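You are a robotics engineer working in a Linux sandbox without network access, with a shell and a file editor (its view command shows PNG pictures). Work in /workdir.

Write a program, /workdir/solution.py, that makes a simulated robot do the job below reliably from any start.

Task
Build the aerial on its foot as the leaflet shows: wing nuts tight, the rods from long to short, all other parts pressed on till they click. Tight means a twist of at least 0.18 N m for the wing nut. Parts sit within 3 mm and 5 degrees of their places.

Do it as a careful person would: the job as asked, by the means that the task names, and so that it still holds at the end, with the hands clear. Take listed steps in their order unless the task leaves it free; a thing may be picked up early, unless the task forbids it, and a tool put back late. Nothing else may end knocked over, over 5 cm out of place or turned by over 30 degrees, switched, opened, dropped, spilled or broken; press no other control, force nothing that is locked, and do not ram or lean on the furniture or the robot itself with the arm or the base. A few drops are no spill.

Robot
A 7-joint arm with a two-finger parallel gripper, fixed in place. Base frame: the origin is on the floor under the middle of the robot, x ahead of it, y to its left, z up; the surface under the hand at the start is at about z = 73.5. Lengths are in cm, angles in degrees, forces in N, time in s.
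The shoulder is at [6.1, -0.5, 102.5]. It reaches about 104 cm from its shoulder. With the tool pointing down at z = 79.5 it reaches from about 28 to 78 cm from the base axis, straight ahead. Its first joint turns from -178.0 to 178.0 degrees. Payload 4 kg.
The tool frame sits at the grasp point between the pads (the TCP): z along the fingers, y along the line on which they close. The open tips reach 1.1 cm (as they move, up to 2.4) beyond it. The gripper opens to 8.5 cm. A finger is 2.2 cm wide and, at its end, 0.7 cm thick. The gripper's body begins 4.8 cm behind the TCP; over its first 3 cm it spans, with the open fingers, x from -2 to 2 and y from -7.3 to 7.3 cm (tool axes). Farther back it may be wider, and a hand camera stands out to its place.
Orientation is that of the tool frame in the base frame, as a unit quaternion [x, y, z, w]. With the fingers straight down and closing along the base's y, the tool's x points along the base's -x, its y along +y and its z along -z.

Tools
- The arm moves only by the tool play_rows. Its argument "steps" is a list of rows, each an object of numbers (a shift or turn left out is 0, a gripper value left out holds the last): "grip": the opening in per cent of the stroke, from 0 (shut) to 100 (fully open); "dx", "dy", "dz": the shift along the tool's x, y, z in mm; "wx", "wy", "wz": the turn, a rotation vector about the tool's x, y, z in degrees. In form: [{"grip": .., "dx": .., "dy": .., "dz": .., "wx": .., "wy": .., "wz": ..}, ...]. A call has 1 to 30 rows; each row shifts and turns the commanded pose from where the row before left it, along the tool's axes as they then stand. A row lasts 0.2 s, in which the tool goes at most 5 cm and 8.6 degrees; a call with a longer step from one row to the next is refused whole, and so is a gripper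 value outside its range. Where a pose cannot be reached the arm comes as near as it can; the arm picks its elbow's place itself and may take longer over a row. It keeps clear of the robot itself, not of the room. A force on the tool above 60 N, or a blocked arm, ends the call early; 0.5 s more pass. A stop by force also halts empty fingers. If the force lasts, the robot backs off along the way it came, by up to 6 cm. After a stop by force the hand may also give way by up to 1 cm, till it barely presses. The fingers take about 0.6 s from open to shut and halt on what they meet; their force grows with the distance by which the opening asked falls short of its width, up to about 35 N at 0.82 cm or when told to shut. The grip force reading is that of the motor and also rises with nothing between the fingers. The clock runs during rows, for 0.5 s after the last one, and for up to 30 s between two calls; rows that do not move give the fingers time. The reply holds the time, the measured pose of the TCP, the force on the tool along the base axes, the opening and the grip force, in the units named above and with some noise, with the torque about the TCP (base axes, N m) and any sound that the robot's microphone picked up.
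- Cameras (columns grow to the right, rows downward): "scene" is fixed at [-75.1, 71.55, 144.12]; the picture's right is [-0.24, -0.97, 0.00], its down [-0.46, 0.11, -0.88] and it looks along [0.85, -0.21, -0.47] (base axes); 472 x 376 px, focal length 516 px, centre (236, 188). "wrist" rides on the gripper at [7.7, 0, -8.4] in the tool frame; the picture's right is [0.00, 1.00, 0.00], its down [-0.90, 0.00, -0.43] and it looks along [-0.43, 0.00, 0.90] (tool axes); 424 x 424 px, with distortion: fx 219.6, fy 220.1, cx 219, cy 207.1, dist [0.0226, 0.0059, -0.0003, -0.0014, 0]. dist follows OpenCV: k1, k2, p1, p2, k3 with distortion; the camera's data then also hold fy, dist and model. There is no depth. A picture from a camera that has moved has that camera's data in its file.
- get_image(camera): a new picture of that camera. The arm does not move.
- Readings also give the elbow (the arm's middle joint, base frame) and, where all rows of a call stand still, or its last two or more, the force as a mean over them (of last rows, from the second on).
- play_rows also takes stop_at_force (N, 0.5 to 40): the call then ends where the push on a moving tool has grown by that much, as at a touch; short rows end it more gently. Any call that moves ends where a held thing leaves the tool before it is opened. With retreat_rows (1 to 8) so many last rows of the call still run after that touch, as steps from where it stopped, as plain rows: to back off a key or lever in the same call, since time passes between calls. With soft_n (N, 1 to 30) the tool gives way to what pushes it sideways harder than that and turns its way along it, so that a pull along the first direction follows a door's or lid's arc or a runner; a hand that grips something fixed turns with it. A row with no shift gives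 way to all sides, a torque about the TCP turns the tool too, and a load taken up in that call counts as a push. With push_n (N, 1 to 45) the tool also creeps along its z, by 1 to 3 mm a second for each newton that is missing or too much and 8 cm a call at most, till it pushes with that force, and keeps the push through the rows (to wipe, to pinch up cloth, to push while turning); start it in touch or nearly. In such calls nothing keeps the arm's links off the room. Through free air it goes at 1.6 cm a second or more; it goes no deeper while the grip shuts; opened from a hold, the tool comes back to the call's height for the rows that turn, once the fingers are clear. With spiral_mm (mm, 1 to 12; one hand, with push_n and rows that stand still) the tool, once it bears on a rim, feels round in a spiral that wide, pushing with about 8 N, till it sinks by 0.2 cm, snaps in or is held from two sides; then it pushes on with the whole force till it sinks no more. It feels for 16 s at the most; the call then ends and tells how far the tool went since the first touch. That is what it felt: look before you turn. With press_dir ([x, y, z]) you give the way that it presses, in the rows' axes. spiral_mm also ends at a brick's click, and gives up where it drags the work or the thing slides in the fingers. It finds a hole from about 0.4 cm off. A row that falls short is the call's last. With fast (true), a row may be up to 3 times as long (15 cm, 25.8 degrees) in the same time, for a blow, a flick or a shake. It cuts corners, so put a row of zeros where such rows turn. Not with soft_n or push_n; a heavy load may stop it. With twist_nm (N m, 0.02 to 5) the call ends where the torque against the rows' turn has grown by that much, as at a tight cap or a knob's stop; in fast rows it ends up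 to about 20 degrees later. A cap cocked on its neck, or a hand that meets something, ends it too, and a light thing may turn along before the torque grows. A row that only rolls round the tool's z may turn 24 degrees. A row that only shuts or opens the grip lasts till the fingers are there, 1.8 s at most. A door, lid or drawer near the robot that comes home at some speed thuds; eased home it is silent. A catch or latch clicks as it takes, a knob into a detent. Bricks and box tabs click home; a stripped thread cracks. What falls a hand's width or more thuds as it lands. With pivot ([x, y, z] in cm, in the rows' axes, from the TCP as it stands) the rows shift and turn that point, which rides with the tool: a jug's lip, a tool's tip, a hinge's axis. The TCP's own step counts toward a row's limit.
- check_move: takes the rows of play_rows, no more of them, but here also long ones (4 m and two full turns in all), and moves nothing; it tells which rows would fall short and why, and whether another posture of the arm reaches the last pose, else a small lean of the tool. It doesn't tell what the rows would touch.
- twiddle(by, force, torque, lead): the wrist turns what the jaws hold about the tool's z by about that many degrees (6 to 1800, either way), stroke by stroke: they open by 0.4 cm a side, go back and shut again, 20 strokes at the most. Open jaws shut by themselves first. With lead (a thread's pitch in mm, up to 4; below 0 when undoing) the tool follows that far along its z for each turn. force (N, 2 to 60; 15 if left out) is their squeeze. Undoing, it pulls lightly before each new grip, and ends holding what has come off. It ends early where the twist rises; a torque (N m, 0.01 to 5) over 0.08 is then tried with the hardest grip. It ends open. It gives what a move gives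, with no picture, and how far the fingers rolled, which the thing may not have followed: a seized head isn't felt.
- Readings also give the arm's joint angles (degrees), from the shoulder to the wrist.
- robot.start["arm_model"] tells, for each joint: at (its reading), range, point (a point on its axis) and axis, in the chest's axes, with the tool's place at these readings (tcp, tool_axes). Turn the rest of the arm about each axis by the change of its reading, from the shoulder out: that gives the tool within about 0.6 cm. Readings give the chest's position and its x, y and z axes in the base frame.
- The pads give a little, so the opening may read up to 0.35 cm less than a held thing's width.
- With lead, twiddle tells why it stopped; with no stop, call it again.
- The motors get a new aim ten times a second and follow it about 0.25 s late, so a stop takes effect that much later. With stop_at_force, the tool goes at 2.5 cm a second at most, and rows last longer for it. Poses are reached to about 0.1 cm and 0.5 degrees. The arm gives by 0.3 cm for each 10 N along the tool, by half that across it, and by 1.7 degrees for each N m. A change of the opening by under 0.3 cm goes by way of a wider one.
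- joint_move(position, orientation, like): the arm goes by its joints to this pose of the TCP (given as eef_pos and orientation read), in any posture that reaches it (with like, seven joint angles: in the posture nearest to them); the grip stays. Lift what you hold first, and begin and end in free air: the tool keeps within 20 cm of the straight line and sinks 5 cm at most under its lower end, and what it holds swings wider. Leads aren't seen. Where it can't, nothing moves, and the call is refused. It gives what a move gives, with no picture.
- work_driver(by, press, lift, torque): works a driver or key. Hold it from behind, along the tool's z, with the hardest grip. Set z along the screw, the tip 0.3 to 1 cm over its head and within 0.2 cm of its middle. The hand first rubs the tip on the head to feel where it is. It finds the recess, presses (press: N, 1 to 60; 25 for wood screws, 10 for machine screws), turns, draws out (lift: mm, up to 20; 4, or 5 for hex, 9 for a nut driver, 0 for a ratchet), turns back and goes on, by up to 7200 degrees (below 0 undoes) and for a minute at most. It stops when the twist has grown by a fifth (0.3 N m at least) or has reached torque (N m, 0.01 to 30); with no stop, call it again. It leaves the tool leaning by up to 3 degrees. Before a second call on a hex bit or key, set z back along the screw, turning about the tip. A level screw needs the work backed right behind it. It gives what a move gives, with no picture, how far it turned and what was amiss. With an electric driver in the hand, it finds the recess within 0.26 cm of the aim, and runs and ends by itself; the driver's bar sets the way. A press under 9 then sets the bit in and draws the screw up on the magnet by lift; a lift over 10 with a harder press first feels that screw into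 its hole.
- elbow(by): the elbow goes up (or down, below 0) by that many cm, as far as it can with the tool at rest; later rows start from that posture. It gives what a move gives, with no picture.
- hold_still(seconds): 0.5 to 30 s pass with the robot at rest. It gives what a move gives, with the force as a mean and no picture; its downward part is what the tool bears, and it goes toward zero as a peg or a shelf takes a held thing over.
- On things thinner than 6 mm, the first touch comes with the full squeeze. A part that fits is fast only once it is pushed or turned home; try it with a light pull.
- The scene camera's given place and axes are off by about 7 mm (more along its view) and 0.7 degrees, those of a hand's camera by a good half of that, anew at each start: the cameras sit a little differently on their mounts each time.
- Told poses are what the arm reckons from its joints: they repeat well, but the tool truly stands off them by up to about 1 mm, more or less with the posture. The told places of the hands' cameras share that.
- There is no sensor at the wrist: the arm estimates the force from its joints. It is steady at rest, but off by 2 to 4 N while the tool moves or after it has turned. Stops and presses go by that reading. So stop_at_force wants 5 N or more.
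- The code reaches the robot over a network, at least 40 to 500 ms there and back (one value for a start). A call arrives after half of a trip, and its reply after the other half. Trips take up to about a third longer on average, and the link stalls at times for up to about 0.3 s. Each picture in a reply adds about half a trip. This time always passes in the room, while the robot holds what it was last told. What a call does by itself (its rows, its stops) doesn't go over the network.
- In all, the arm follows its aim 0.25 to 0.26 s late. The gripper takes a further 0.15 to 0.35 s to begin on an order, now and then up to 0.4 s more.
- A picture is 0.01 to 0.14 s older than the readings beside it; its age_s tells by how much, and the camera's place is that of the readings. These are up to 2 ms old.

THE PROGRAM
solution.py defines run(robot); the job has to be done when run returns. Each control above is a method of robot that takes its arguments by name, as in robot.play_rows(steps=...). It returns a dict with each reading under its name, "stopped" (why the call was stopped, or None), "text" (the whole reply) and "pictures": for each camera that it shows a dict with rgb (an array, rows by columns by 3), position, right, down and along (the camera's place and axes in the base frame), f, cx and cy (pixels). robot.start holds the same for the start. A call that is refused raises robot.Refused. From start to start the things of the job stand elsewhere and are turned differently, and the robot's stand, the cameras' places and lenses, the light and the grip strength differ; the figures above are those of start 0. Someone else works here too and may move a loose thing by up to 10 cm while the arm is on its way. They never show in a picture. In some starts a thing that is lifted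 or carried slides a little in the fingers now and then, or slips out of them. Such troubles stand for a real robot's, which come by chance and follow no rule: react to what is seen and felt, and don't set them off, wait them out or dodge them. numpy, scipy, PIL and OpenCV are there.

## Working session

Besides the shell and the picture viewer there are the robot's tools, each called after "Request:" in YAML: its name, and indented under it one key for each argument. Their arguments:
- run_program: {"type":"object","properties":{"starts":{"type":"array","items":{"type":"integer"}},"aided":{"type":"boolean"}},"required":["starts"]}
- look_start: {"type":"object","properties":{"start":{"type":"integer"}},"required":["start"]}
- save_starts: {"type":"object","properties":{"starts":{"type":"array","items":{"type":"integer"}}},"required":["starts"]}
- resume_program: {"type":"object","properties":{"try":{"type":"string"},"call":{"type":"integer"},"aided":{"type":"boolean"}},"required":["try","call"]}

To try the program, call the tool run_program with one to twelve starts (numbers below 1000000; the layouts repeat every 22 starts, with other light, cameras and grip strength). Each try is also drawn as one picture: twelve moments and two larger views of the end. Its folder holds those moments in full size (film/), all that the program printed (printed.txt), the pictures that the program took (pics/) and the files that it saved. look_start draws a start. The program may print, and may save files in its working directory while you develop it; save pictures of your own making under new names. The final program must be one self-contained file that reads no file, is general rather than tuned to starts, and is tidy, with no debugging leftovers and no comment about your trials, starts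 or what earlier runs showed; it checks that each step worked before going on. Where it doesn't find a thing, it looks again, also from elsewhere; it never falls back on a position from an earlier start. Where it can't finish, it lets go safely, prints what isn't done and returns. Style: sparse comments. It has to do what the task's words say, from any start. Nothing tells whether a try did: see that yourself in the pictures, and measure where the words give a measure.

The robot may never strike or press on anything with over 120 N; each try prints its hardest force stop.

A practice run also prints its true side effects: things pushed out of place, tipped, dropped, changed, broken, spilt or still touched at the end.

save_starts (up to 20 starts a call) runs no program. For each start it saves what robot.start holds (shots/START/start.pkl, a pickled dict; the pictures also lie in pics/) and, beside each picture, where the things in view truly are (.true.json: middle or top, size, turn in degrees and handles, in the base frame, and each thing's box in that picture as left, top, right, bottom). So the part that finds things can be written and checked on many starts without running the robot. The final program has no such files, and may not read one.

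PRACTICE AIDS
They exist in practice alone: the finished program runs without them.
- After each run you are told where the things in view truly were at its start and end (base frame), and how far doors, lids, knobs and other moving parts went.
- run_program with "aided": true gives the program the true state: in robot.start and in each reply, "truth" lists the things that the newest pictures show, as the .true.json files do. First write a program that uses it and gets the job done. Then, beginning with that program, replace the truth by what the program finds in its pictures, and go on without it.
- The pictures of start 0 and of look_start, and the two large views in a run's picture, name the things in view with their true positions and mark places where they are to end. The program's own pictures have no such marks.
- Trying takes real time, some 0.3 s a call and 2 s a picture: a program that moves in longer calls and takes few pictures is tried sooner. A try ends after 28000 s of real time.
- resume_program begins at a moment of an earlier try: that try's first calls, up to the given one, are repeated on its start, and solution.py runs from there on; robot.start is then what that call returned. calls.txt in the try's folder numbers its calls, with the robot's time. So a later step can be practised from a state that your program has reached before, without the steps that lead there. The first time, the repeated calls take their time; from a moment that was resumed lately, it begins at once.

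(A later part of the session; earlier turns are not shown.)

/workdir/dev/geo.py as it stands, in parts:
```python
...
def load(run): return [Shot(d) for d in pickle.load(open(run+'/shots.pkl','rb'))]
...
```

```bash
cd /workdir; cat ex/e8.py; cat dev/geo.py; cat sheet.py; cat tab.py
```

```text
def run(robot):
    a=Arm2(robot)
    try:
        t=robot.start['truth'][0]; F=np.array(t['centre'][:2]+[74.6]); y=t['yaw']
        def view(tag,c,yaw,pitch=-10,jm=False):
            R=tool(yaw+180,pitch); p=c-R@a.cam
            if jm: a.jm(p,R)
            else: a.go(p,R)
            a.log(tag); print(a.last['joint angles']); a.shot(tag)
        c=robot.start['pictures']['scene']; g=c['position']+c['along']*(74-c['position'][2])/c['along'][2]
        az=np.degrees(np.arctan2(g[1],g[0]-6))
        view('high',np.array([6,0,128])+Rz(az)@[52,0,0],az,-15,True)
        for k,(uu,vv) in enumerate(((-13,-12),(-38,-12),(-38,10),(-13,10),(13,10),(38,10),(38,-12),(13,-12))):
            c=F+Rz(y)@[uu,vv,29]; pitch=-10; yaw=y+90
            for _ in range(12):
                R=tool(yaw+180,pitch)
                q=a.k.posture(pose(c-R@a.cam,R))
                if q is not None and q[3]>25: break
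                d=c-[6,0,c[2]]; c=c-1.5*d/np.linalg.norm(d); pitch-=3; yaw=np.degrees(np.arctan2(d[1],d[0]))
            view('sv%d'%k,c,yaw,pitch,True)
    finally: a.save()
import numpy as np, cv2, pickle
from scipy.spatial.transform import Rotation as Ro
from scipy.optimize import least_squares
def pose(p=(0,0,0),R=None):
    T=np.eye(4); T[:3,3]=p
    if R is not None: T[:3,:3]=R
    return T
def rv(v): return Ro.from_rotvec(v,degrees=True).as_matrix()
def Rz(a): return rv([0,0,a])
def ap(T,P): return P@T[:3,:3].T+T[:3,3]
inv=np.linalg.inv
class Shot:
    def __init__(s,d):
        s.tag=d['tag']; s.K=np.array([[d['f'],0,d['cx']],[0,d.get('fy',d['f']),d['cy']],[0,0,1]])
        h,w=d['rgb'].shape[:2]
        m=cv2.initUndistortRectifyMap(s.K,np.array(d.get('dist',np.zeros(5)),float),None,s.K,(w,h),cv2.CV_32FC1)
        s.img=cv2.remap(d['rgb'].astype(np.float32),*m,cv2.INTER_CUBIC,borderMode=cv2.BORDER_REPLICATE)
        s.cam=pose(d['position'],Ro.from_matrix(np.array([d['right'],d['down'],d['along']]).T).as_matrix())
        s.tool=pose(d['p'],d['R']); s.truth=d.get('truth'); s.width=d.get('width')
    def proj(s,P,E=np.eye(4)):
        Q=ap(inv(s.cam@E),P); return Q[...,:2]/Q[...,2:]*[s.K[0,0],s.K[1,1]]+s.K[:2,2]
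    def ortho(s,T,E,half=(5,5),res=0.02):
        xs=np.arange(-half[0],half[0]+1e-6,res); ys=np.arange(half[1],-half[1]-1e-6,-res)
        X,Y=np.meshgrid(xs,ys); uv=s.proj(ap(T,np.stack([X,Y,0*X],-1)),E).astype(np.float32)
        return cv2.remap(s.img,uv[...,0],uv[...,1],cv2.INTER_CUBIC)
def load(run): return [Shot(d) for d in pickle.load(open(run+'/shots.pkl','rb'))]
def E6(x): return pose(x[:3],rv(x[3:6]))
def line(a,b,n=12):
    a,b=np.array(a,float),np.array(b,float); t=np.linspace(.12,.88,n)[:,None]
    return a+(b-a)*t,np.tile((b-a)/np.linalg.norm(b-a),(n,1))
def circ(c,r,n=12):
    t=np.arange(n)*2*np.pi/n
    return np.array(c)+r*np.stack([np.cos(t),np.sin(t),0*t],1),np.stack([-np.sin(t),np.cos(t),0*t],1)
def boxsil(lo,hi,C,lo0=None,hi0=None,crease=False):
    out=[]; b=np.array([lo,hi],float); b0=b if lo0 is None else np.array([lo0,hi0],float)
    for k in range(3):
        i,j=(k+1)%3,(k+2)%3
        for si in (0,1):
            for sj in (0,1):
                fi=(C[i]-b0[si,i])*(2*si-1)>0; fj=(C[j]-b0[sj,j])*(2*sj-1)>0
                if fi!=fj or (crease and fi):
                    p=np.zeros(3);p[i]=b[si,i];p[j]=b[sj,j];q=p.copy();p[k]=b[0,k];q[k]=b[1,k]
                    out.append(line(p,q))
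    return out
def cylsil(a,b,r,C,r2=None,n=12):
    a,b=np.array(a,float),np.array(b,float); d=(b-a)/np.linalg.norm(b-a); m=np.cross(d,C-a); m/=np.linalg.norm(m); r2=r if r2 is None else r2
    return [line(a+s*r*m,b+s*r2*m,n) for s in (-1,1)]
def measure(s,uv,n,R):
    t=np.arange(-R-1,R+1.01,0.5); tn=np.stack([-n[:,1],n[:,0]],1)
    pr=0
    for o in (-1,0,1):
        g=(uv[:,None]+o*tn[:,None]+t[None,:,None]*n[:,None]).astype(np.float32)
        pr=pr+cv2.remap(s.img,g[...,0],g[...,1],cv2.INTER_CUBIC)/3
    G=np.linalg.norm(pr[:,2:]-pr[:,:-2],axis=2); t=t[1:-1]
    k=np.argmax((G*np.exp(-.5*(t/R)**2))[:,1:-1],1)+1; i=np.arange(len(k))
    a,b,c=G[i,k-1],G[i,k],G[i,k+1]
    d=np.clip(.5*(a-c)/np.minimum(a-2*b+c,-1e-3),-1,1)
    ok=(b>5)&(uv.min(1)>5)&(uv.max(1)<418)&~((uv[:,1]>238)&(np.abs(uv[:,1]*0+uv[:,0]-213)>74))&(uv[:,1]<360)
    return uv+n*(t[k]+.5*d)[:,None],ok*np.minimum(b/20,1)
def fit(items,e0,fitE=True,Rs=(8,5,3,2,2),sig_view=0.04):
    # items: dict(model, shape, T, shots)
    sh=sorted({id(s):s for it in items for s in it['shots']}.values(),key=lambda s:s.tag)
    x=np.concatenate([e0,np.zeros(3*len(sh))]+[np.r_[np.zeros(4),it['shape']] for it in items]); x0=x.copy()
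    def unpack(x):
        o=6+3*len(sh); out=[]
        for it in items:
            k=len(it['shape']); out.append((it['T']@pose(x[o:o+3],Rz(x[o+3])),x[o+4:o+4+k])); o+=4+k
        return out
    def pts(x,Cs=None):
        E=E6(x); out=[]; C2=[]
        for it,(T,shape) in zip(items,unpack(x)):
            for s in it['shots']:
                j=sh.index(s); Tv=pose(x[6+3*j:9+3*j])@T
                C=(inv(Tv)@s.cam@E)[:3,3] if Cs is None else Cs[len(C2)]; C2.append(C)
                L=it['model'](shape,C); P=np.vstack([l[0] for l in L]); D=np.vstack([l[1] for l in L])
                uv=s.proj(ap(Tv,P),E)
                if Cs is None:
                    t=s.proj(ap(Tv,P+.01*D),E)-uv; t/=np.linalg.norm(t,axis=1)[:,None]
                    out.append((s,uv,np.stack([-t[:,1],t[:,0]],1)))
                else: out.append(uv)
        return out,C2
    for R in Rs:
        L,Cs=pts(x); M=[measure(s,uv,n,R) for s,uv,n in L]
        N=np.vstack([l[2] for l in L]); Q=np.vstack([m[0] for m in M]); W=np.concatenate([m[1] for m in M])
        sg=np.r_[[.4 if fitE else 1e-4]*6,[sig_view/3]*(3*len(sh)),np.concatenate([[1,1,it.get('sz',.1),5]+[.02 if R>3 else .5]*len(it['shape']) for it in items])]
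        f=lambda x:np.r_[((np.vstack(pts(x,Cs)[0])-Q)*N).sum(1)*W,(x-x0)/sg*.3]
        x=least_squares(f,x,loss='cauchy',f_scale=R/4,max_nfev=6,x_scale='jac').x
    r=f(x)[:len(W)][W>0]; print('med res',np.median(np.abs(r)).round(3),'E',x[:6].round(3),'view',np.abs(x[6:6+3*len(sh)]).max().round(3))
    for it,(T,shape) in zip(items,unpack(x)):
        it['T']=T; it['shape']=shape; print(it['name'],T[:3,3].round(3),np.degrees(np.arctan2(T[1,0],T[0,0])).round(2),shape.round(3))
    return x[:6],pts(x)[0]
def draw(L,out,z=3,cols=4,size=140):
    ims=[]
    for s,uv,n in L:
        c=np.clip(np.median(uv,0).round().astype(int)-size//2,0,424-size)
        im=cv2.resize(np.clip(s.img[c[1]:c[1]+size,c[0]:c[0]+size,::-1],0,255).astype(np.uint8),None,fx=z,fy=z,interpolation=cv2.INTER_CUBIC)
        for p in (uv-c+.5)*z-.5: cv2.circle(im,tuple(int(v) for v in p.round()),1,(255,0,255),-1)
        ims.append(im)
    while len(ims)%cols: ims.append(ims[0]*0)
    cv2.imwrite(out,np.vstack([np.hstack(ims[i:i+cols]) for i in range(0,len(ims),cols)]))
import sys,pickle,cv2,numpy as np,re
def sheet(S,out,crop=None,z=1,cols=4):
    ims=[]
    for s in S:
        im=np.ascontiguousarray(s['rgb'][:,:,::-1])
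        if crop: im=im[crop[1]:crop[3],crop[0]:crop[2]]
        im=cv2.resize(im,None,fx=z,fy=z,interpolation=cv2.INTER_CUBIC)
        cv2.putText(im,s['tag'],(3,14),0,0.5,(0,255,255),1)
        ims.append(im)
    while len(ims)%cols: ims.append(np.zeros_like(ims[0]))
    cv2.imwrite(out,np.vstack([np.hstack(ims[i:i+cols]) for i in range(0,len(ims),cols)]))
if __name__=='__main__':
    S=pickle.load(open(sys.argv[1]+'/shots.pkl','rb'))
    S=[s for s in S if re.search(sys.argv[2],s['tag'])]
    sheet(S,'v/a.png',eval(sys.argv[3]),float(sys.argv[4]),int(sys.argv[5]))
import json,pickle,numpy as np
from scipy.spatial.transform import Rotation as Ro
ab={'aerial foot':'F','boom saddle':'Sa','aerial boom':'B','clamp plate':'P','wing nut':'N','reflector rod':'R','dipole loop':'D','balun block':'Ba','dipole cover':'C','long director rod':'L','medium director rod':'M','short director rod':'S'}
sizes={}
for i in list(range(24))+[44,45]:
    d=pickle.load(open(f'shots/{i}/start.pkl','rb'))
    t=json.load(open(f'shots/{i}/pics/000_scene.true.json'))['things']
    w=d['pictures']['wrist']; R=Ro.from_quat(d['orientation']).as_matrix()
    print(i,d['eef_pos'],'chest',d['chest position'],'cam',np.round(R.T@(w['position']-d['eef_pos']),1),np.round(R.T@w['along'],2),w['f'],w['rgb'].shape, np.round(w['dist'][:2],2))
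    print('    ',' '.join(f"{ab.get(x['name'],x['name'])}({x['centre'][0]:.0f},{x['centre'][1]:.0f},{x['foot_top_z'][0]-t[0]['foot_top_z'][0] if k else x['foot_top_z'][0]:.1f},{x['yaw']:.0f}{',t%d'%x['tilt'] if x['tilt'] else ''})".replace(',0.0,',',') for k,x in enumerate(t)))
    for x in t: sizes.setdefault(x['name'],set()).add(tuple(x['size']))
print(sizes)
```

View /workdir/start0/pics/000_scene.png

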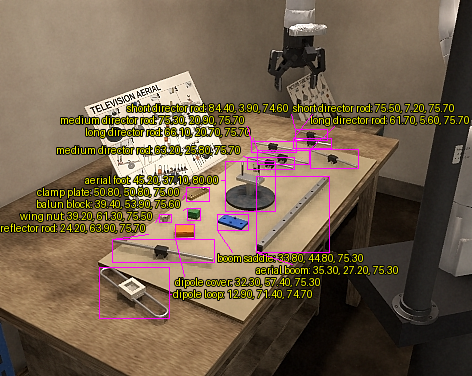

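```bash
cd /workdir; python3 tab.py; python3 sheet.py runs/014_start3 '.' '(0,0,424,424)' 1 3; cp v/a.png v/b.png
```

```text
0 [48.34, 24.36, 104.69] chest [0.01, 0.01, 102.47] cam [ 7.7 -0.  -8.5] [-0.43  0.    0.9 ] 219.6 (424, 424, 3) [0.02 0.01]
     F(45,37,74.6,-45) Sa(34,45,-45) B(35,27,-45) P(51,51,-146) N(39,61,92) N(62,31,-167) R(24,64,-32) D(13,71,-1.1,122) Ba(39,54,143) C(32,57,169) L(62,6,-60) L(66,21,-45) M(63,26,138) M(75,21,141) S(76,7,142) S(84,4,-1.1,126)
1 [45.93, -0.9, 102.57] chest [0.0, 0.0, 102.49] cam [ 7.7 -0.  -8.5] [-0.43 -0.    0.9 ] 219.6 (424, 424, 3) [0.02 0.01]
     F(43,33,74.6,-45) Sa(32,41,-45) B(33,23,-45) P(51,22,-45) N(72,25,103) R(40,52,47) D(23,63,138) Ba(28,17,-157) C(8,63,-1.1,176,t11) L(74,11,-43) L(64,16,-45) M(60,19,-50) M(69,11,-45) S(73,0,-1.1,156) S(62,10,-45) beige work board(40,30,-1.1,-45)
2 [19.12, 39.39, 106.97] chest [0.0, -0.01, 102.46] cam [ 7.7 -0.  -8.5] [-0.43  0.    0.9 ] 219.6 (424, 424, 3) [0.02 0.01]
     F(46,30,74.6,-45) Sa(38,45,-147) B(36,20,-45) P(54,18,-45) N(38,56,54) N(65,24,145) R(26,65,-46) D(23,53,-45) Ba(48,45,166) C(11,60,-1.1,58) L(71,1,-45) L(67,13,-45) M(60,11,-45) M(72,8,-45) S(75,-8,-1.1,-6) S(66,6,-45)
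3 [19.92, 31.97, 110.03] chest [-0.0, 0.0, 102.48] cam [ 7.7  0.  -8.5] [-0.43 -0.    0.9 ] 219.6 (424, 424, 3) [0.02 0.01]
     F(54,30,74.6,-45) Sa(42,37,-45) B(44,20,-45) P(61,18,-45) N(32,37,46) N(75,26,-60) R(34,64,136) D(30,53,-45) Ba(41,57,-66) C(21,53,-2) L(78,-6,-14) L(83,22,-2.3,-28,t13) M(68,11,-45) M(79,8,-45) S(92,1,-1.1,34) S(47,7,-133)
4 [45.07, -9.2, 103.52] chest [0.01, -0.0, 102.46] cam [ 7.7  0.  -8.5] [-0.43 -0.    0.9 ] 219.6 (424, 424, 3) [0.02 0.01]
     F(57,26,74.6,-45) Sa(46,34,-45) B(47,16,-45) P(65,15,-45) N(71,33,140) N(75,20,-173) R(31,57,-38) D(34,49,-45) Ba(36,16,-61) C(26,61,-1.1,-56) L(81,-2,-45) L(88,18,-2.3,143,t13) M(71,8,-45) M(83,4,-45) S(95,-5,-1.1,-42) S(76,3,-45)
5 [32.67, 32.4, 101.93] chest [0.0, -0.02, 102.48] cam [ 7.7 -0.  -8.5] [-0.43 -0.    0.9 ] 219.6 (424, 424, 3) [0.02 0.01]
     F(50,33,74.6,-45) Sa(39,41,-45) B(40,23,-45) P(69,31,30) N(33,20,79) N(78,20,-131) R(22,61,-45) D(27,56,-45) Ba(34,47,110) C(38,52,-10) L(74,5,-45) L(90,6,-1.1,153) M(64,15,-45) M(76,11,-45) S(81,6,-45) S(69,10,-45)
6 [2.06, 42.17, 106.79] chest [-0.0, -0.0, 102.47] cam [ 7.6 -0.  -8.4] [-0.43 -0.    0.9 ] 219.6 (424, 424, 3) [0.02 0.01]
     F(43,40,74.6,-45) Sa(32,48,-45) B(33,30,-45) P(52,49,65) N(21,49,84) N(62,41,6) R(11,73,-1.1,155) D(13,57,-45) Ba(32,68,-165) C(38,57,34) L(67,12,-45) L(64,24,-45) M(57,22,-45) M(69,18,-45) S(74,13,-45) S(80,7,-1.1,-175)
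7 [49.14, 9.83, 105.16] chest [0.0, -0.0, 102.47] cam [ 7.7  0.  -8.5] [-0.43 -0.    0.9 ] 219.6 (424, 424, 3) [0.02 0.01]
     F(57,33,74.6,-45) Sa(46,41,-45) B(47,23,-45) P(72,27,-39) N(49,58,60) N(58,51,38) R(29,61,-45) D(25,70,-1.1,-39) Ba(51,45,11) C(34,59,50) L(80,-5,-2.3,-158,t13) L(78,16,-45) M(75,20,135) M(83,11,-45) S(95,7,-1.1,169) S(76,10,-45)
8 [43.93, 29.69, 100.33] chest [-0.01, -0.02, 102.5] cam [ 7.7  0.  -8.5] [-0.43 -0.    0.9 ] 219.6 (424, 424, 3) [0.02 0.01]
     F(52,37,74.6,-44) Sa(43,56,-11) B(42,27,-44) P(60,26,-44) N(73,31,56) N(71,37,-139) R(14,64,-1.1,118) D(33,64,-44) Ba(24,61,-79) C(56,51,-141) L(76,-3,-1.8,-142,t86) L(73,21,-44) M(66,19,-44) M(78,16,-44) S(93,4,-1.1,-137) S(71,14,-44)
9 [21.8, 40.48, 100.46] chest [-0.01, 0.02, 102.46] cam [ 7.7  0.  -8.5] [-0.43 -0.    0.9 ] 219.6 (424, 424, 3) [0.02 0.01]
     F(46,37,74.6,-45) Sa(35,44,-45) B(36,27,-45) P(57,43,-149) N(65,38,-39) R(16,66,129) D(20,62,-49) Ba(29,51,-7) C(34,62,169) L(71,25,43) L(82,4,-1.1,-64) M(60,18,-45) M(74,28,-132) S(77,10,-45) S(66,13,-45) beige work board(44,34,-1.1,-45)
10 [20.12, 41.39, 107.49] chest [-0.01, 0.01, 102.49] cam [ 7.7 -0.1 -8.5] [-0.43  0.    0.9 ] 219.6 (424, 424, 3) [0.02 0.01]
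     F(46,37,74.6,-45) Sa(35,44,-45) B(36,27,-45) P(54,25,-45) N(48,51,66) N(39,14,12) R(13,71,-1.1,162) D(27,70,-42) Ba(46,57,-33) C(40,59,53) L(73,-1,-1.1,40) L(67,20,-45) M(60,18,-45) M(72,15,-45) S(85,8,-1.1,-1) S(66,13,-45)
11 [45.5, 26.5, 107.85] chest [0.01, 0.01, 102.49] cam [ 7.7 -0.  -8.5] [-0.43 -0.    0.9 ] 219.6 (424, 424, 3) [0.02 0.01]
     F(54,37,74.6,-45) Sa(42,44,-45) B(44,27,-45) P(66,3,-59) N(44,64,138) N(69,29,168) R(31,65,120) D(16,63,-1.2,133,t1) Ba(28,74,-1.1,35,t36) C(48,54,-29) L(78,8,-45) L(74,20,-45) M(68,18,-45) M(79,15,-45) S(91,6,-1.1,-168) S(73,13,-45)
12 [46.88, 27.5, 104.05] chest [-0.0, 0.01, 102.47] cam [ 7.7 -0.  -8.5] [-0.43  0.    0.9 ] 219.6 (424, 424, 3) [0.02 0.01]
     F(54,22,74.6,-45) Sa(42,30,-45) B(44,13,-45) P(61,11,-45) N(41,6,-63) N(85,-12,-1.1,12) R(24,53,-42) D(26,43,-51) Ba(16,52,-1.1,81) C(50,44,160) L(78,-6,-45) L(74,6,-45) M(68,4,-45) M(82,14,-137) S(92,1,24) S(73,-1,-45)
13 [30.88, 34.01, 101.65] chest [0.02, -0.01, 102.48] cam [ 7.7  0.  -8.5] [-0.43 -0.    0.9 ] 219.6 (424, 424, 3) [0.02 0.01]
     F(50,33,74.6,-45) Sa(38,64,-47) B(36,16,135) P(55,22,129) N(39,59,-149) N(66,37,-29) R(22,61,-45) D(12,64,-1.1,-61) Ba(28,48,-45) C(43,54,-152) L(77,-7,-1.5,99,t174) L(71,16,-45) M(64,15,-45) M(76,11,-45) S(91,6,-1.1,-15) S(69,10,-45)
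14 [26.2, 35.13, 102.67] chest [-0.01, 0.01, 102.47] cam [ 7.7 -0.  -8.5] [-0.43 -0.    0.9 ] 219.6 (424, 424, 3) [0.02 0.01]
     F(50,33,74.6,-45) Sa(54,47,44) B(40,23,-45) P(63,30,-46) N(26,26,-168) N(73,29,161) R(30,68,134) D(27,56,-45) Ba(22,68,-1.1,12) C(15,64,-1.1,29) L(74,5,-45) L(71,16,-45) M(64,15,-45) M(76,11,-45) S(84,-3,-1.1,-110) S(69,10,-45)
15 [15.5, 43.29, 106.03] chest [-0.0, 0.0, 102.49] cam [ 7.7  0.  -8.5] [-0.43 -0.    0.9 ] 219.6 (424, 424, 3) [0.02 0.01]
     F(54,30,74.6,-45) Sa(42,37,-45) B(44,20,-45) P(61,18,-45) N(53,45,42) N(74,22,-62) R(27,63,146) D(31,57,131) Ba(57,42,-136) C(41,49,-140) L(74,-7,15) L(83,20,138) M(68,11,-45) M(87,-6,-1.1,57) S(92,3,-1.1,84) S(73,6,-45)
16 [26.21, 37.82, 99.98] chest [0.02, -0.0, 102.48] cam [ 7.7 -0.  -8.5] [-0.43 -0.    0.9 ] 219.6 (424, 424, 3) [0.02 0.01]
     F(54,30,74.6,-45) Sa(42,37,-45) B(44,20,-45) P(41,11,35) N(68,21,168) N(66,34,81) R(21,55,-30) D(30,53,-45) Ba(53,50,19) C(41,50,179) L(78,1,-45) L(74,13,-45) M(68,11,-45) M(91,-2,-1.1,111) S(82,10,-45) S(73,6,-45)
17 [34.47, 30.42, 101.2] chest [0.01, -0.0, 102.49] cam [ 7.7 -0.  -8.5] [-0.43 -0.    0.9 ] 219.6 (424, 424, 3) [0.02 0.01]
     F(49,3,74.6,-90) Sa(46,16,-90) B(35,3,-90) P(56,-11,-6) N(61,-11,124) N(37,-30,-51) R(54,46,-65) D(52,36,-94) Ba(31,15,-76) C(61,28,4) L(46,-34,-90) L(52,-23,-90) M(46,-20,-90) M(52,-31,-90) S(52,-38,-90) S(52,-47,-1.1,53)
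18 [50.76, 2.83, 103.36] chest [0.01, -0.0, 102.48] cam [ 7.7  0.  -8.5] [-0.43  0.    0.9 ] 219.6 (424, 424, 3) [0.02 0.01]
     F(49,3,74.6,-90) Sa(46,16,-90) B(35,3,-90) P(46,-10,-90) N(63,25,86) N(58,-11,-101) R(53,42,97) D(49,36,-90) Ba(61,9,-61) C(61,18,-9) L(46,-34,-90) L(63,-5,-1) M(46,-20,-90) M(48,-30,-82) S(48,-46,-1.1,-2) S(55,-47,-1.1,-21)
19 [19.4, 41.67, 104.91] chest [0.01, -0.01, 102.47] cam [ 7.7  0.  -8.5] [-0.43 -0.    0.9 ] 219.6 (424, 424, 3) [0.02 0.01]
     F(32,44,74.6,-45) Sa(26,59,168) B(22,34,-45) P(66,25,-133) N(11,53,144) N(30,66,35) R(5,82,-1.1,141) D(21,74,132) Ba(8,40,-115) C(21,65,-168) L(56,15,-45) L(53,27,-45) M(46,25,-45) M(72,18,-1.1,125) S(66,9,-1.1,52) S(51,20,-45)
20 [31.78, 33.23, 103.44] chest [-0.01, 0.02, 102.49] cam [ 7.7 -0.  -8.5] [-0.43  0.    0.9 ] 219.6 (424, 424, 3) [0.02 0.01]
     F(39,36,74.6,-44) Sa(28,44,-44) B(29,26,-44) P(55,30,157) N(23,57,-49) N(63,30,180) R(5,70,-1.1,88) D(35,58,-136) Ba(46,47,-65) C(18,63,78) L(64,8,-44) L(60,20,-44) M(53,18,-44) M(65,15,-44) S(66,-4,-1.1,-12,t180) S(76,5,-1.1,5)
21 [53.61, 9.34, 99.79] chest [0.01, -0.0, 102.48] cam [ 7.6 -0.  -8.5] [-0.43 -0.    0.9 ] 219.6 (424, 424, 3) [0.02 0.01]
     F(50,26,74.6,-45) Sa(40,50,-19) B(40,16,-45) P(58,15,-45) N(53,42,61) N(46,42,-130) R(21,44,-55) D(16,56,-1.4,143,t2) Ba(37,56,78) C(26,20,36) L(89,-1,-1.1,151) L(71,9,-45) M(64,8,-45) M(71,-12,-95) S(80,6,131) S(69,3,-45)
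22 [35.87, 26.25, 108.45] chest [-0.0, -0.01, 102.5] cam [ 7.7 -0.  -8.5] [-0.43  0.    0.9 ] 219.6 (424, 424, 3) [0.02 0.01]
     F(45,37,74.6,-45) Sa(34,45,-45) B(35,27,-45) P(51,51,-146) N(39,61,92) N(62,31,-167) R(24,64,-32) D(13,71,-1.1,122) Ba(39,54,143) C(32,57,169) L(62,6,-60) L(66,21,-45) M(63,26,138) M(75,21,141) S(76,7,142) S(84,4,-1.1,126)
23 [45.5, 29.68, 105.25] chest [-0.0, -0.01, 102.49] cam [ 7.7  0.  -8.5] [-0.43  0.    0.9 ] 219.6 (424, 424, 3) [0.02 0.01]
     F(43,33,74.6,-45) Sa(32,41,-45) B(33,23,-45) P(51,22,-45) N(19,66,1) N(72,25,103) R(40,52,47) D(23,63,138) Ba(28,17,-157) C(8,63,-1.1,176,t11) L(74,11,-43) L(64,16,-45) M(60,19,-50) M(69,11,-45) S(73,0,-1.1,156) S(62,10,-45)
44 [34.44, 29.1, 106.69] chest [-0.0, 0.0, 102.48] cam [ 7.7 -0.  -8.5] [-0.43 -0.    0.9 ] 219.6 (424, 424, 3) [0.02 0.01]
     F(45,37,74.6,-45) Sa(34,45,-45) B(35,27,-45) P(51,51,-146) N(39,61,92) N(62,31,-167) R(24,64,-32) D(13,71,-1.1,122) Ba(39,54,143) C(32,57,169) L(62,6,-60) L(66,21,-45) M(63,26,138) M(75,21,141) S(76,7,142) S(84,4,-1.1,126)
45 [40.18, 14.23, 110.22] chest [-0.0, 0.01, 102.46] cam [ 7.7  0.  -8.5] [-0.43 -0.    0.9 ] 219.6 (424, 424, 3) [0.02 0.01]
     F(43,33,74.6,-45) Sa(32,41,-45) B(33,23,-45) P(51,22,-45) N(19,66,1) N(72,25,103) R(40,52,47) D(23,63,138) Ba(28,17,-157) C(8,63,-1.1,176,t11) L(74,11,-43) L(64,16,-45) M(60,19,-50) M(69,11,-45) S(73,0,-1.1,156) S(62,10,-45)
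{'aerial foot': {(13.4, 13.4, 10.9)}, 'boom saddle': {(3.6, 7.0, 1.5)}, 'aerial boom': {(42.0, 1.5, 1.5)}, 'clamp plate': {(2.2, 7.0, 0.9)}, 'wing nut': {(3.0, 1.5, 1.8)}, 'reflector rod': {(1.8, 25.0, 2.2)}, 'dipole loop': {(3.6, 21.4, 2.5)}, 'balun block': {(1.9, 2.9, 2.0)}, 'dipole cover': {(3.6, 4.6, 1.5)}, 'long director rod': {(1.8, 18.0, 2.2)}, 'medium director rod': {(1.8, 15.5, 2.2)}, 'short director rod': {(1.8, 13.0, 2.2)}, 'beige work board': {(86.0, 38.0, 1.1)}}
```

View /workdir/v/b.png

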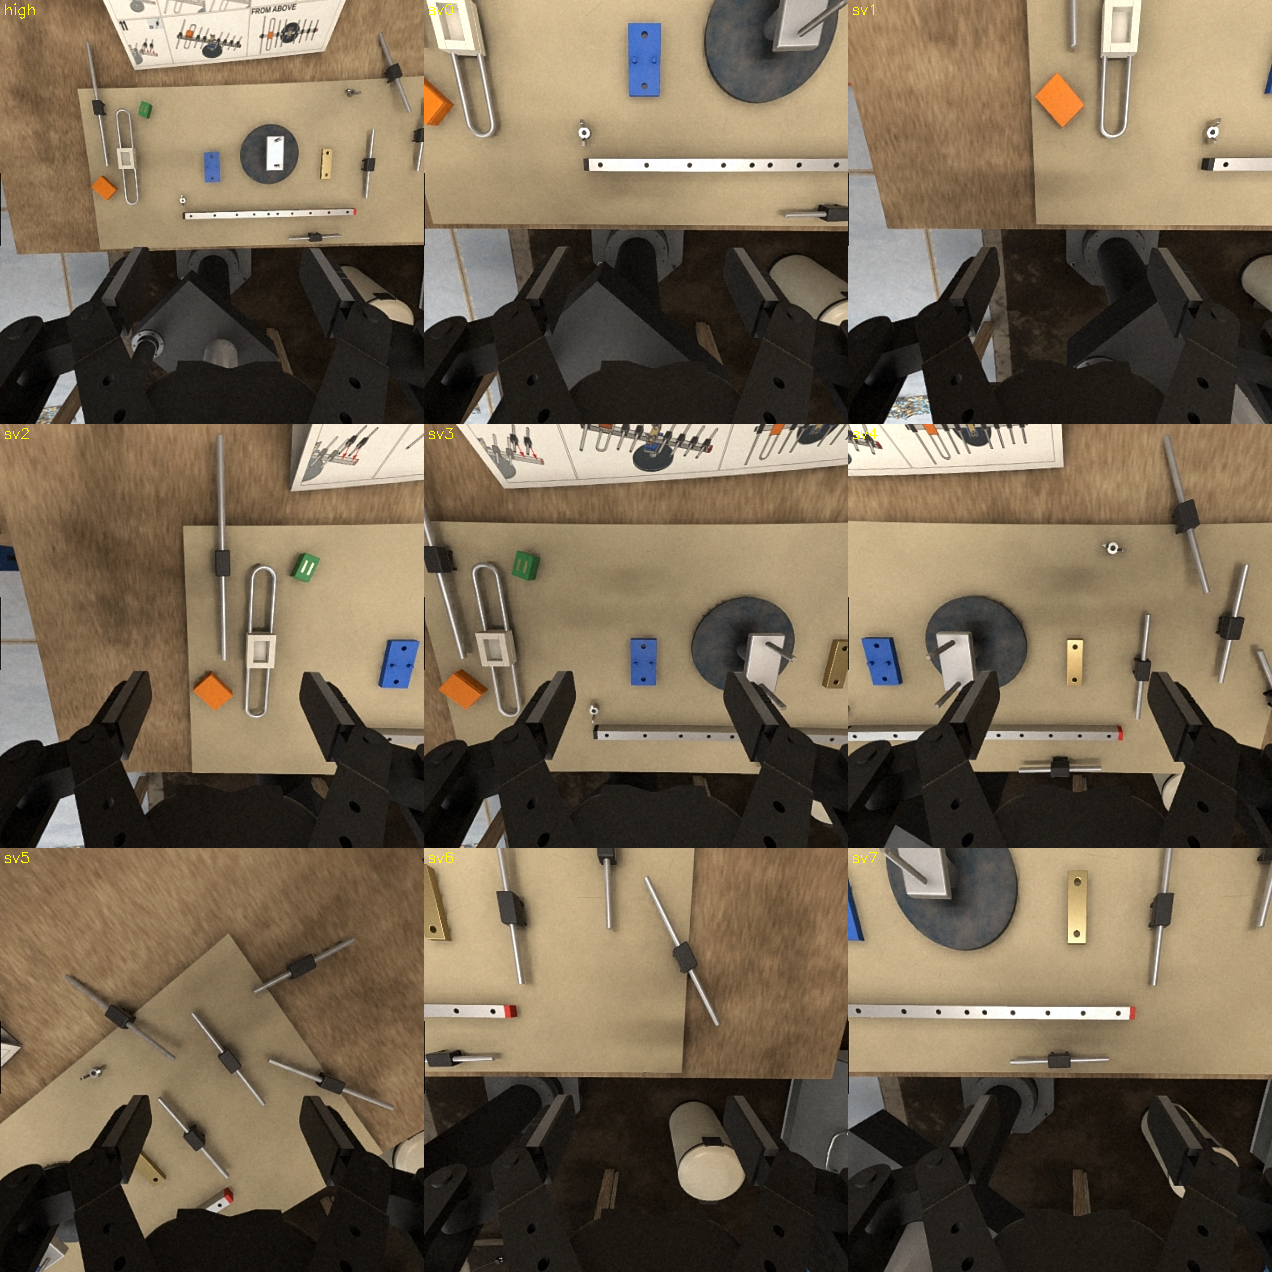

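```bash
cd /workdir; python3 -c "
import pickle
for r in ['005_start0','006_start0','007_start0','013_start0']:
    S=pickle.load(open('runs/'+r+'/shots.pkl','rb')); print(r,[s['tag'] for s in S])
"; cat dev/m3.py; cat ex/e7.py
```

```text
005_start0 ['foot_-45_0', 'foot_0_0', 'foot_45_0', 'foot_90_0', 'foot_135_0', 'saddle_45_0', 'saddle_45_-25', 'saddle_0_0', 'saddle_0_-25', 'saddle_-45_0', 'saddle_-45_-25', 'cover_-11_0', 'cover_35_0', 'cover_79_0', 'balun_53_0', 'balun_10_0', 'balun_-37_0', 'nut_2_0', 'nut_2_-25', 'nut_45_0', 'nut_45_-25', 'nut_92_0', 'nut_92_-25', 'refl_103_0', 'refl_103_-25', 'refl_58_0', 'refl_58_-25', 'refl_-32_0', 'refl_-32_-25', 'refl_58_30', 'refl_103_30', 'refl_148_30', 'dip_122_0', 'dip_122_-25', 'dip_77_0', 'dip_77_-25', 'dip_32_0', 'dip_32_-25', 'dip_32_30', 'dip_77_30', 'plate_34_0', 'plate_80_0', 'boom-16_45_0', 'boom-16_45_-25', 'boom-8_45_0', 'boom-8_45_-25', 'boom0_45_0', 'boom0_45_-25', 'boom8_45_0', 'boom8_45_-25', 'boom16_45_0', 'boom16_45_-25']
006_start0 ['fing8.5', 'fing7', 'fing5', 'fing3.6', 'fing2', 'fing0', 'saddle_pre', 'saddle_shut', 'saddle_up', 'saddle_over', 'saddle_in', 'saddle_down', 'saddle_on', 't_boom saddle', 'boom_pre', 'boom_shut', 'boom_up', 'boom_over', 'boom_in', 't_aerial boom', 't_aerial boom', 'boom_on', 't_aerial boom', 't_aerial foot', 'plate_pre', 'plate_shut', 'plate_up', 'plate_over', 'plate_in', 'plate_on', 't_clamp plate']
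007_start0 ['boom_pre', 'boom_shut', 'boom_up', 'boom_over', 'boom_in', 't_aerial boom', 't_aerial boom', 'boom_on', 't_aerial boom', 't_aerial foot', 'plate_pre', 'plate_shut', 'plate_up', 'plate_over', 'plate_in', 'plate_on', 't_clamp plate', 'nut_pre', 'nut_shut', 'nut_up', 'nut_over', 't_wing nut', 't_wing nut', 't_wing nut', 't_wing nut']
013_start0 ['n', 'n', 'n', 'n', 'n', 'n', 'n', 'n', 'n', 'n', 'n', 'n', 'n', 'n', 'n', 'n', 'n', 'n', 'n', 'n', 'n', 'n', 'n', 'n', 't', 't', 'dipooop_pre', 'dipooop_shut', 'dipooop_up', 't', 'hole', 'dipole loop_over', 't', 'dipole loop_in', 't', 't', 't', 't', 't', 'dipole loop_on', 't', 't', 'reflrod_pre', 'reflrod_shut', 'reflrod_up', 't', 'hole', 'reflector rod_over', 't', 'reflector rod_in', 't', 't', 't', 't', 't', 'reflector rod_on', 't', 't', 'baluock_pre', 'baluock_shut', 'baluock_up', 't', 'balun block_over', 't', 'balun block_in', 't', 't', 'balun block_on', 't', 't', 'dipover_pre', 'dipover_shut', 'dipover_up', 't', 'dipole cover_over', 't', 'dipole cover_in', 't', 't', 'dipole cover_on', 't', 't', 'longrod_pre', 'longrod_shut', 'longrod_up', 't', 'hole', 'long director rod_over', 't', 'long director rod_in', 't', 't', 't', 't', 't', 'long director rod_on', 't']
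import sys,re; sys.path.insert(0,'dev')
from m2 import *
def arc(c,r,C,far,n=12,span=80):
    a=np.arctan2(C[1],C[0])+(np.pi if far else 0)+np.radians(np.linspace(-span,span,n))
    return np.array(c)+r*np.stack([np.cos(a),np.sin(a),0*a],1),np.stack([-np.sin(a),np.cos(a),0*a],1)
def foot(p,C):
    L=boxsil([-p[0],-p[1],p[2]],[p[0],p[1],p[3]],C,[-1.8,-3.5,6],[1.8,3.5,6.8])
    for s in(-1,1): L+=cylsil([0,s*p[4],7.5],[0,s*p[4],10.7],p[5],C)+[arc([0,s*p[4],p[8]],.2,C-[0,s*2.5,0],1,4,40)]
    return L+[arc([0,0,p[7]],p[6],C,1,16,130),arc([0,0,0],p[6],C,0,8,25)]
def dip(p,C):
    L=boxsil([-p[0],-p[1],p[2]],[p[0],p[1],p[3]],C,[-1.8,-2.3,.8],[1.8,2.3,2.5])
    for s in(-1,1):
        L+=[line([s*p[4],-p[5],p[3]],[s*p[4],p[5],p[3]]),line([-p[4],s*p[5],p[3]],[p[4],s*p[5],p[3]])]
        for t in (-1,1): L+=cylsil([s*p[6],t*2.5,p[7]],[s*p[6],t*9,p[7]],p[8],C)
        L+=cylsil([-.2,s*p[9],p[7]],[.2,s*p[9],p[7]],p[8],C,n=3)
    return L
def rod(p,C):
    L=boxsil([-p[0],-p[1],p[2]],[p[0],p[1],p[3]],C,[-.9,-1.3,.8],[.9,1.3,2.2])
    for t in (-1,1): L+=cylsil([0,t*1.5,p[4]],[0,t*12.5,p[4]],p[5],C)
    return L
items=[dict(name='foot',model=foot,shape=[1.7,3.5,6,6.8,2.5,.28,6.7,.8,10.9],T=pose([45.2,37.1,74.6],Rz(-44.7)),shots=sel('foot'),sz=.003),
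dict(name='dip',model=dip,shape=[1.8,2.3,.8,2.5,1,1.5,1.3,1.4,.3,10.4],T=pose([12.9,71.4,73.5],Rz(122)),shots=sel('dip_(77|32)|refl_-32_-25'),sz=.003),
dict(name='rod',model=rod,shape=[.9,1.3,.8,2.2,1.5,.35],T=pose([31.5,58.3,74.6],Rz(-26)),shots=sel('refl_(103_0|58_0|58_-25|103_30|148)|boom-16'),sz=.003)]
_,L=fit(items,e,False,Rs=(6,5,3,3,2,2))
draw(L[1::2],'v/a.png',z=2,cols=5,size=180)
N=pose([39.2,61.3,74.6],Rz(92))
ims=[sel('nut_2_0')[0].ortho(N@pose([0,0,1],rv([90,0,0])),E,(2,2),.0112),sel('nut_45_0')[0].ortho(N@pose([0,0,1],rv([90,0,0])),E,(2,2),.0112)]+[sel(t)[0].ortho(N@pose([0,0,1.0]),E,(2,2),.0112) for t in ('nut_2_-25','nut_2_0','nut_92_0')]
r=np.clip(np.hstack(ims)[...,::-1]*1.6,0,255).astype(np.uint8); a=cv2.imread('v/a.png')
cv2.imwrite('v/a.png',np.vstack([a[:,:r.shape[1]],r]))

def hole(a,P):
    a.call('hold_still',seconds=.5)
    d=a.shot('hole')['pictures']['wrist']
    K=np.array([[d['f'],0,d['cx']],[0,d['fy'],d['cy']],[0,0,1]])
    T=pose(d['position'],np.array([d['right'],d['down'],d['along']]).T)@pose([.293,.163,.401],Ro.from_rotvec([.115,.196,.3],degrees=True).as_matrix())
    g=np.arange(-30,31)*.02; X,Y=np.meshgrid(g,g); Q=np.stack([P[0]+X,P[1]+Y,0*X+83.52],-1).reshape(-1,3)
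    Q=(Q-T[:3,3])@T[:3,:3]
    uv=cv2.projectPoints(Q,np.zeros(3),np.zeros(3),K,np.array(d['dist']))[0].reshape(61,61,2).astype(np.float32)
    im=cv2.remap(d['rgb'][...,2].astype(np.float32),uv[...,0],uv[...,1],cv2.INTER_LINEAR)
    t=(np.hypot(X,Y)>.3).astype(np.float32)[12:-12,12:-12]
    m=cv2.matchTemplate(im,t,cv2.TM_CCOEFF_NORMED); j,i=np.unravel_index(m.argmax(),m.shape)
    print('hole off',(i-12)*.02,(j-12)*.02,m.max())
    return P+[(i-12)*.02,(j-12)*.02,0]
def run(robot):
    a=Arm2(robot)
    Z=np.array([0,0,1.])
    def yaw(): return round(np.degrees(np.arctan2(-a.R[1,0],-a.R[0,0])),1)
    def nut(): 
        T=a.shot('n')['truth']; return [(t['name'][:6],t['yaw'],t['tilt'],t['foot_top_z'][0]) for t in T if t['centre'][2]>79 and t['name'] in('wing nut','aerial foot','clamp plate')]
    def tr(name,high=True,cam='scene'):
        T=a.shot('t',cam)['truth']; return [t for t in T if t['name'] in name and (t['centre'][2]>79)==high]
    def show(names,cam='wrist'): print('   ',[(t['name'][:9],t['centre'],t['yaw'],t['tilt']) for t in tr(names,True,cam)])
    try:
        F=np.array([45.16,37.11,74.6]); u=Rz(-44.6)@[1,0,0]; v=Rz(-44.6)@[0,1,0]
        a.go(a.p+3*Z); P=F-2.5*v; R=tool(-153); R=tool(27)
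        a.jm(P+Z*16,R); a.go([P[0],P[1],87.45],R,step=.5,stop_at_force=8,grip=3.7/.085); a.log('at'); print(a.last['joint angles'])
        for i in range(10):
            w=a.grip(2.5)['width']
            r=a.call('play_rows',steps=[dict(wz=22.5,dz=.0625)]*8,twist_nm=.7); a.log('turn %d %s %s'%(i,w,yaw()))
            if r['stopped'] or r['width']<2.8: break
            if i==1: print(r['joint angles'])
            a.grip(3.6)
            r=a.call('play_rows',steps=[dict(wz=-22.5)]*8)
            if i==1: print(r['joint angles'])
        a.grip(3.6); N=nut(); print(N)
        y=[n[1] for n in N if n[0]=='wing n'][0]; y=(y+200)%180-200
        p=np.r_[P[:2],a.p[2]]; a.go(p+2*Z); a.jm(p+2*Z,tool(y)); a.go(p,tool(y),step=.5); a.grip(0); a.log('hub %s'%yaw())
        for i in range(22):
            r=a.call('play_rows',steps=[dict(wz=3.)]*2+[{}]); a.log('more %s Tz %s'%(yaw(),r['torque'][2]))
            N=nut(); print(N[:3])
            if abs(N[0][1]+45)>5 or 'crack' in r['text']: break
        for k in range(3): r=a.call('hold_still',seconds=.5); print('hold',r['torque'])
        a.grip(3.6)
        for k in range(3): r=a.call('hold_still',seconds=.5); print('open',r['torque'])
        print(nut())
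        a.go(a.p+6*Z); show(('aerial boom','aerial foot'))
        for name,w,zt,s,seat in (('dipole loop',3.6,1.0,-14.2,8.0),('reflector rod',1.8,1.05,-20,8.0),('balun block',1.9,1.25,-14.2,9.4),('dipole cover',3.6,.3,-14.2,10.5),('long director rod',1.8,1.05,-8.8,8.0)):
            t=tr((name,),False)[0]
            a.pick(name[:4]+name[-3:],t['centre'],(t['yaw']+90+220)%180-220,w,t['foot_top_z'][0]+zt)
            b=tr(('aerial boom',))[0]; y=b['yaw']; u=Rz(y)@[1,0,0]
            P=np.r_[b['centre'][:2],74.6]+u*(s+1.07); R=tool(y-90); h=zt+tip(w)
            if 'rod' in name or 'loop' in name:
                a.jm(P+Z*19,R); a.go(P+Z*(seat+1.6+h)-Rz(y)@[0,4,0]+u*3,R); P=hole(a,P); Pd=P if 'loop' in name else Pd
            else: P=Pd
            if not ('rod' in name or 'loop' in name): a.jm(P+Z*19,R)
            a.go(P+Z*(seat+1.6+h),R); a.go(P+Z*(seat+1.6+h),R); a.shot(name+'_over'); show((name,'aerial boom'))
            a.go(P+Z*(seat-.7+h),R,step=.1,stop_at_force=6); a.log('in %.2f'%(74.6+seat+h)); a.shot(name+'_in'); show((name,'aerial boom','aerial foot'))
            for f in (6,10,15,22):
                r=a.call('play_rows',steps=[{}]*8,push_n=f); a.log('push %d'%f); show((name,'aerial boom','aerial foot'))
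                if 'click' in r['text'] or a.p[2]<74.6+seat+h-.6: break
            a.go(a.p+.1*Z); a.grip(w+1.5); a.go(P+Z*15,R); a.shot(name+'_on'); show((name,'aerial boom','aerial foot'))
    finally: a.save()
```

```bash
cd /workdir; python3 sheet.py runs/005_start0 'foot_45|saddle_45_0|cover_35|balun_10|nut_2_0|nut_45_-25|refl_58_0|refl_103_30|refl_148|dip_77_0|dip_32_30|plate_34|boom0_45_0|boom16_45_-25|refl_-32_0|refl_58_30' '(60,40,380,300)' 1.3 4
```

```text
(no output)
```

View /workdir/v/a.png

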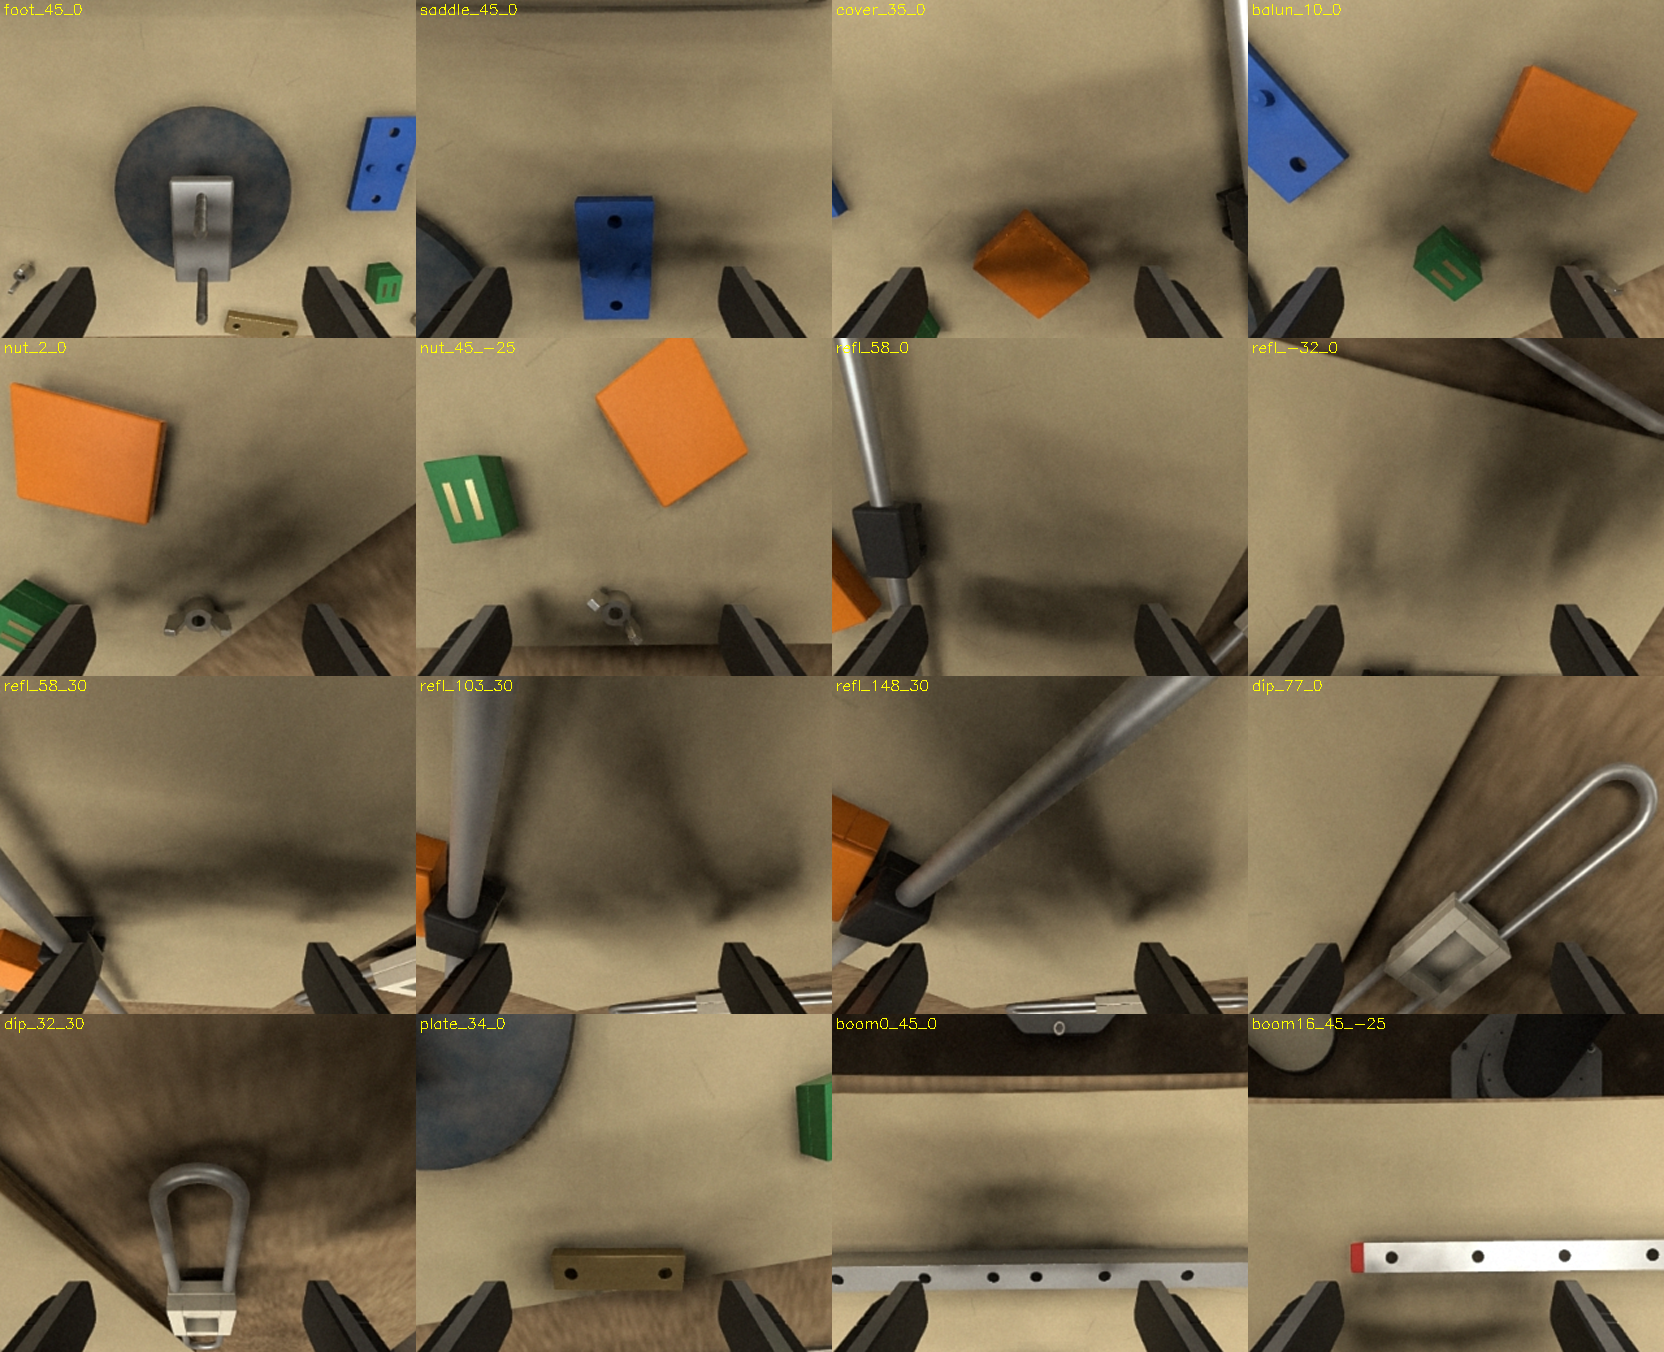

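```bash
cd /workdir; python3 sheet.py runs/013_start0 'dipooop_up|dipole loop_over|dipole loop_on|reflrod_pre|reflrod_up|reflector rod_over|reflector rod_on|dipover_up|longrod_pre|longrod_up|long director rod_over|long director rod_on' '(90,130,350,370)' 1.6 4; cp v/a.png v/b.png; python3 sheet.py runs/004_start0 '.' '(0,0,424,424)' 1.3 3
```

```text
(no output)
```

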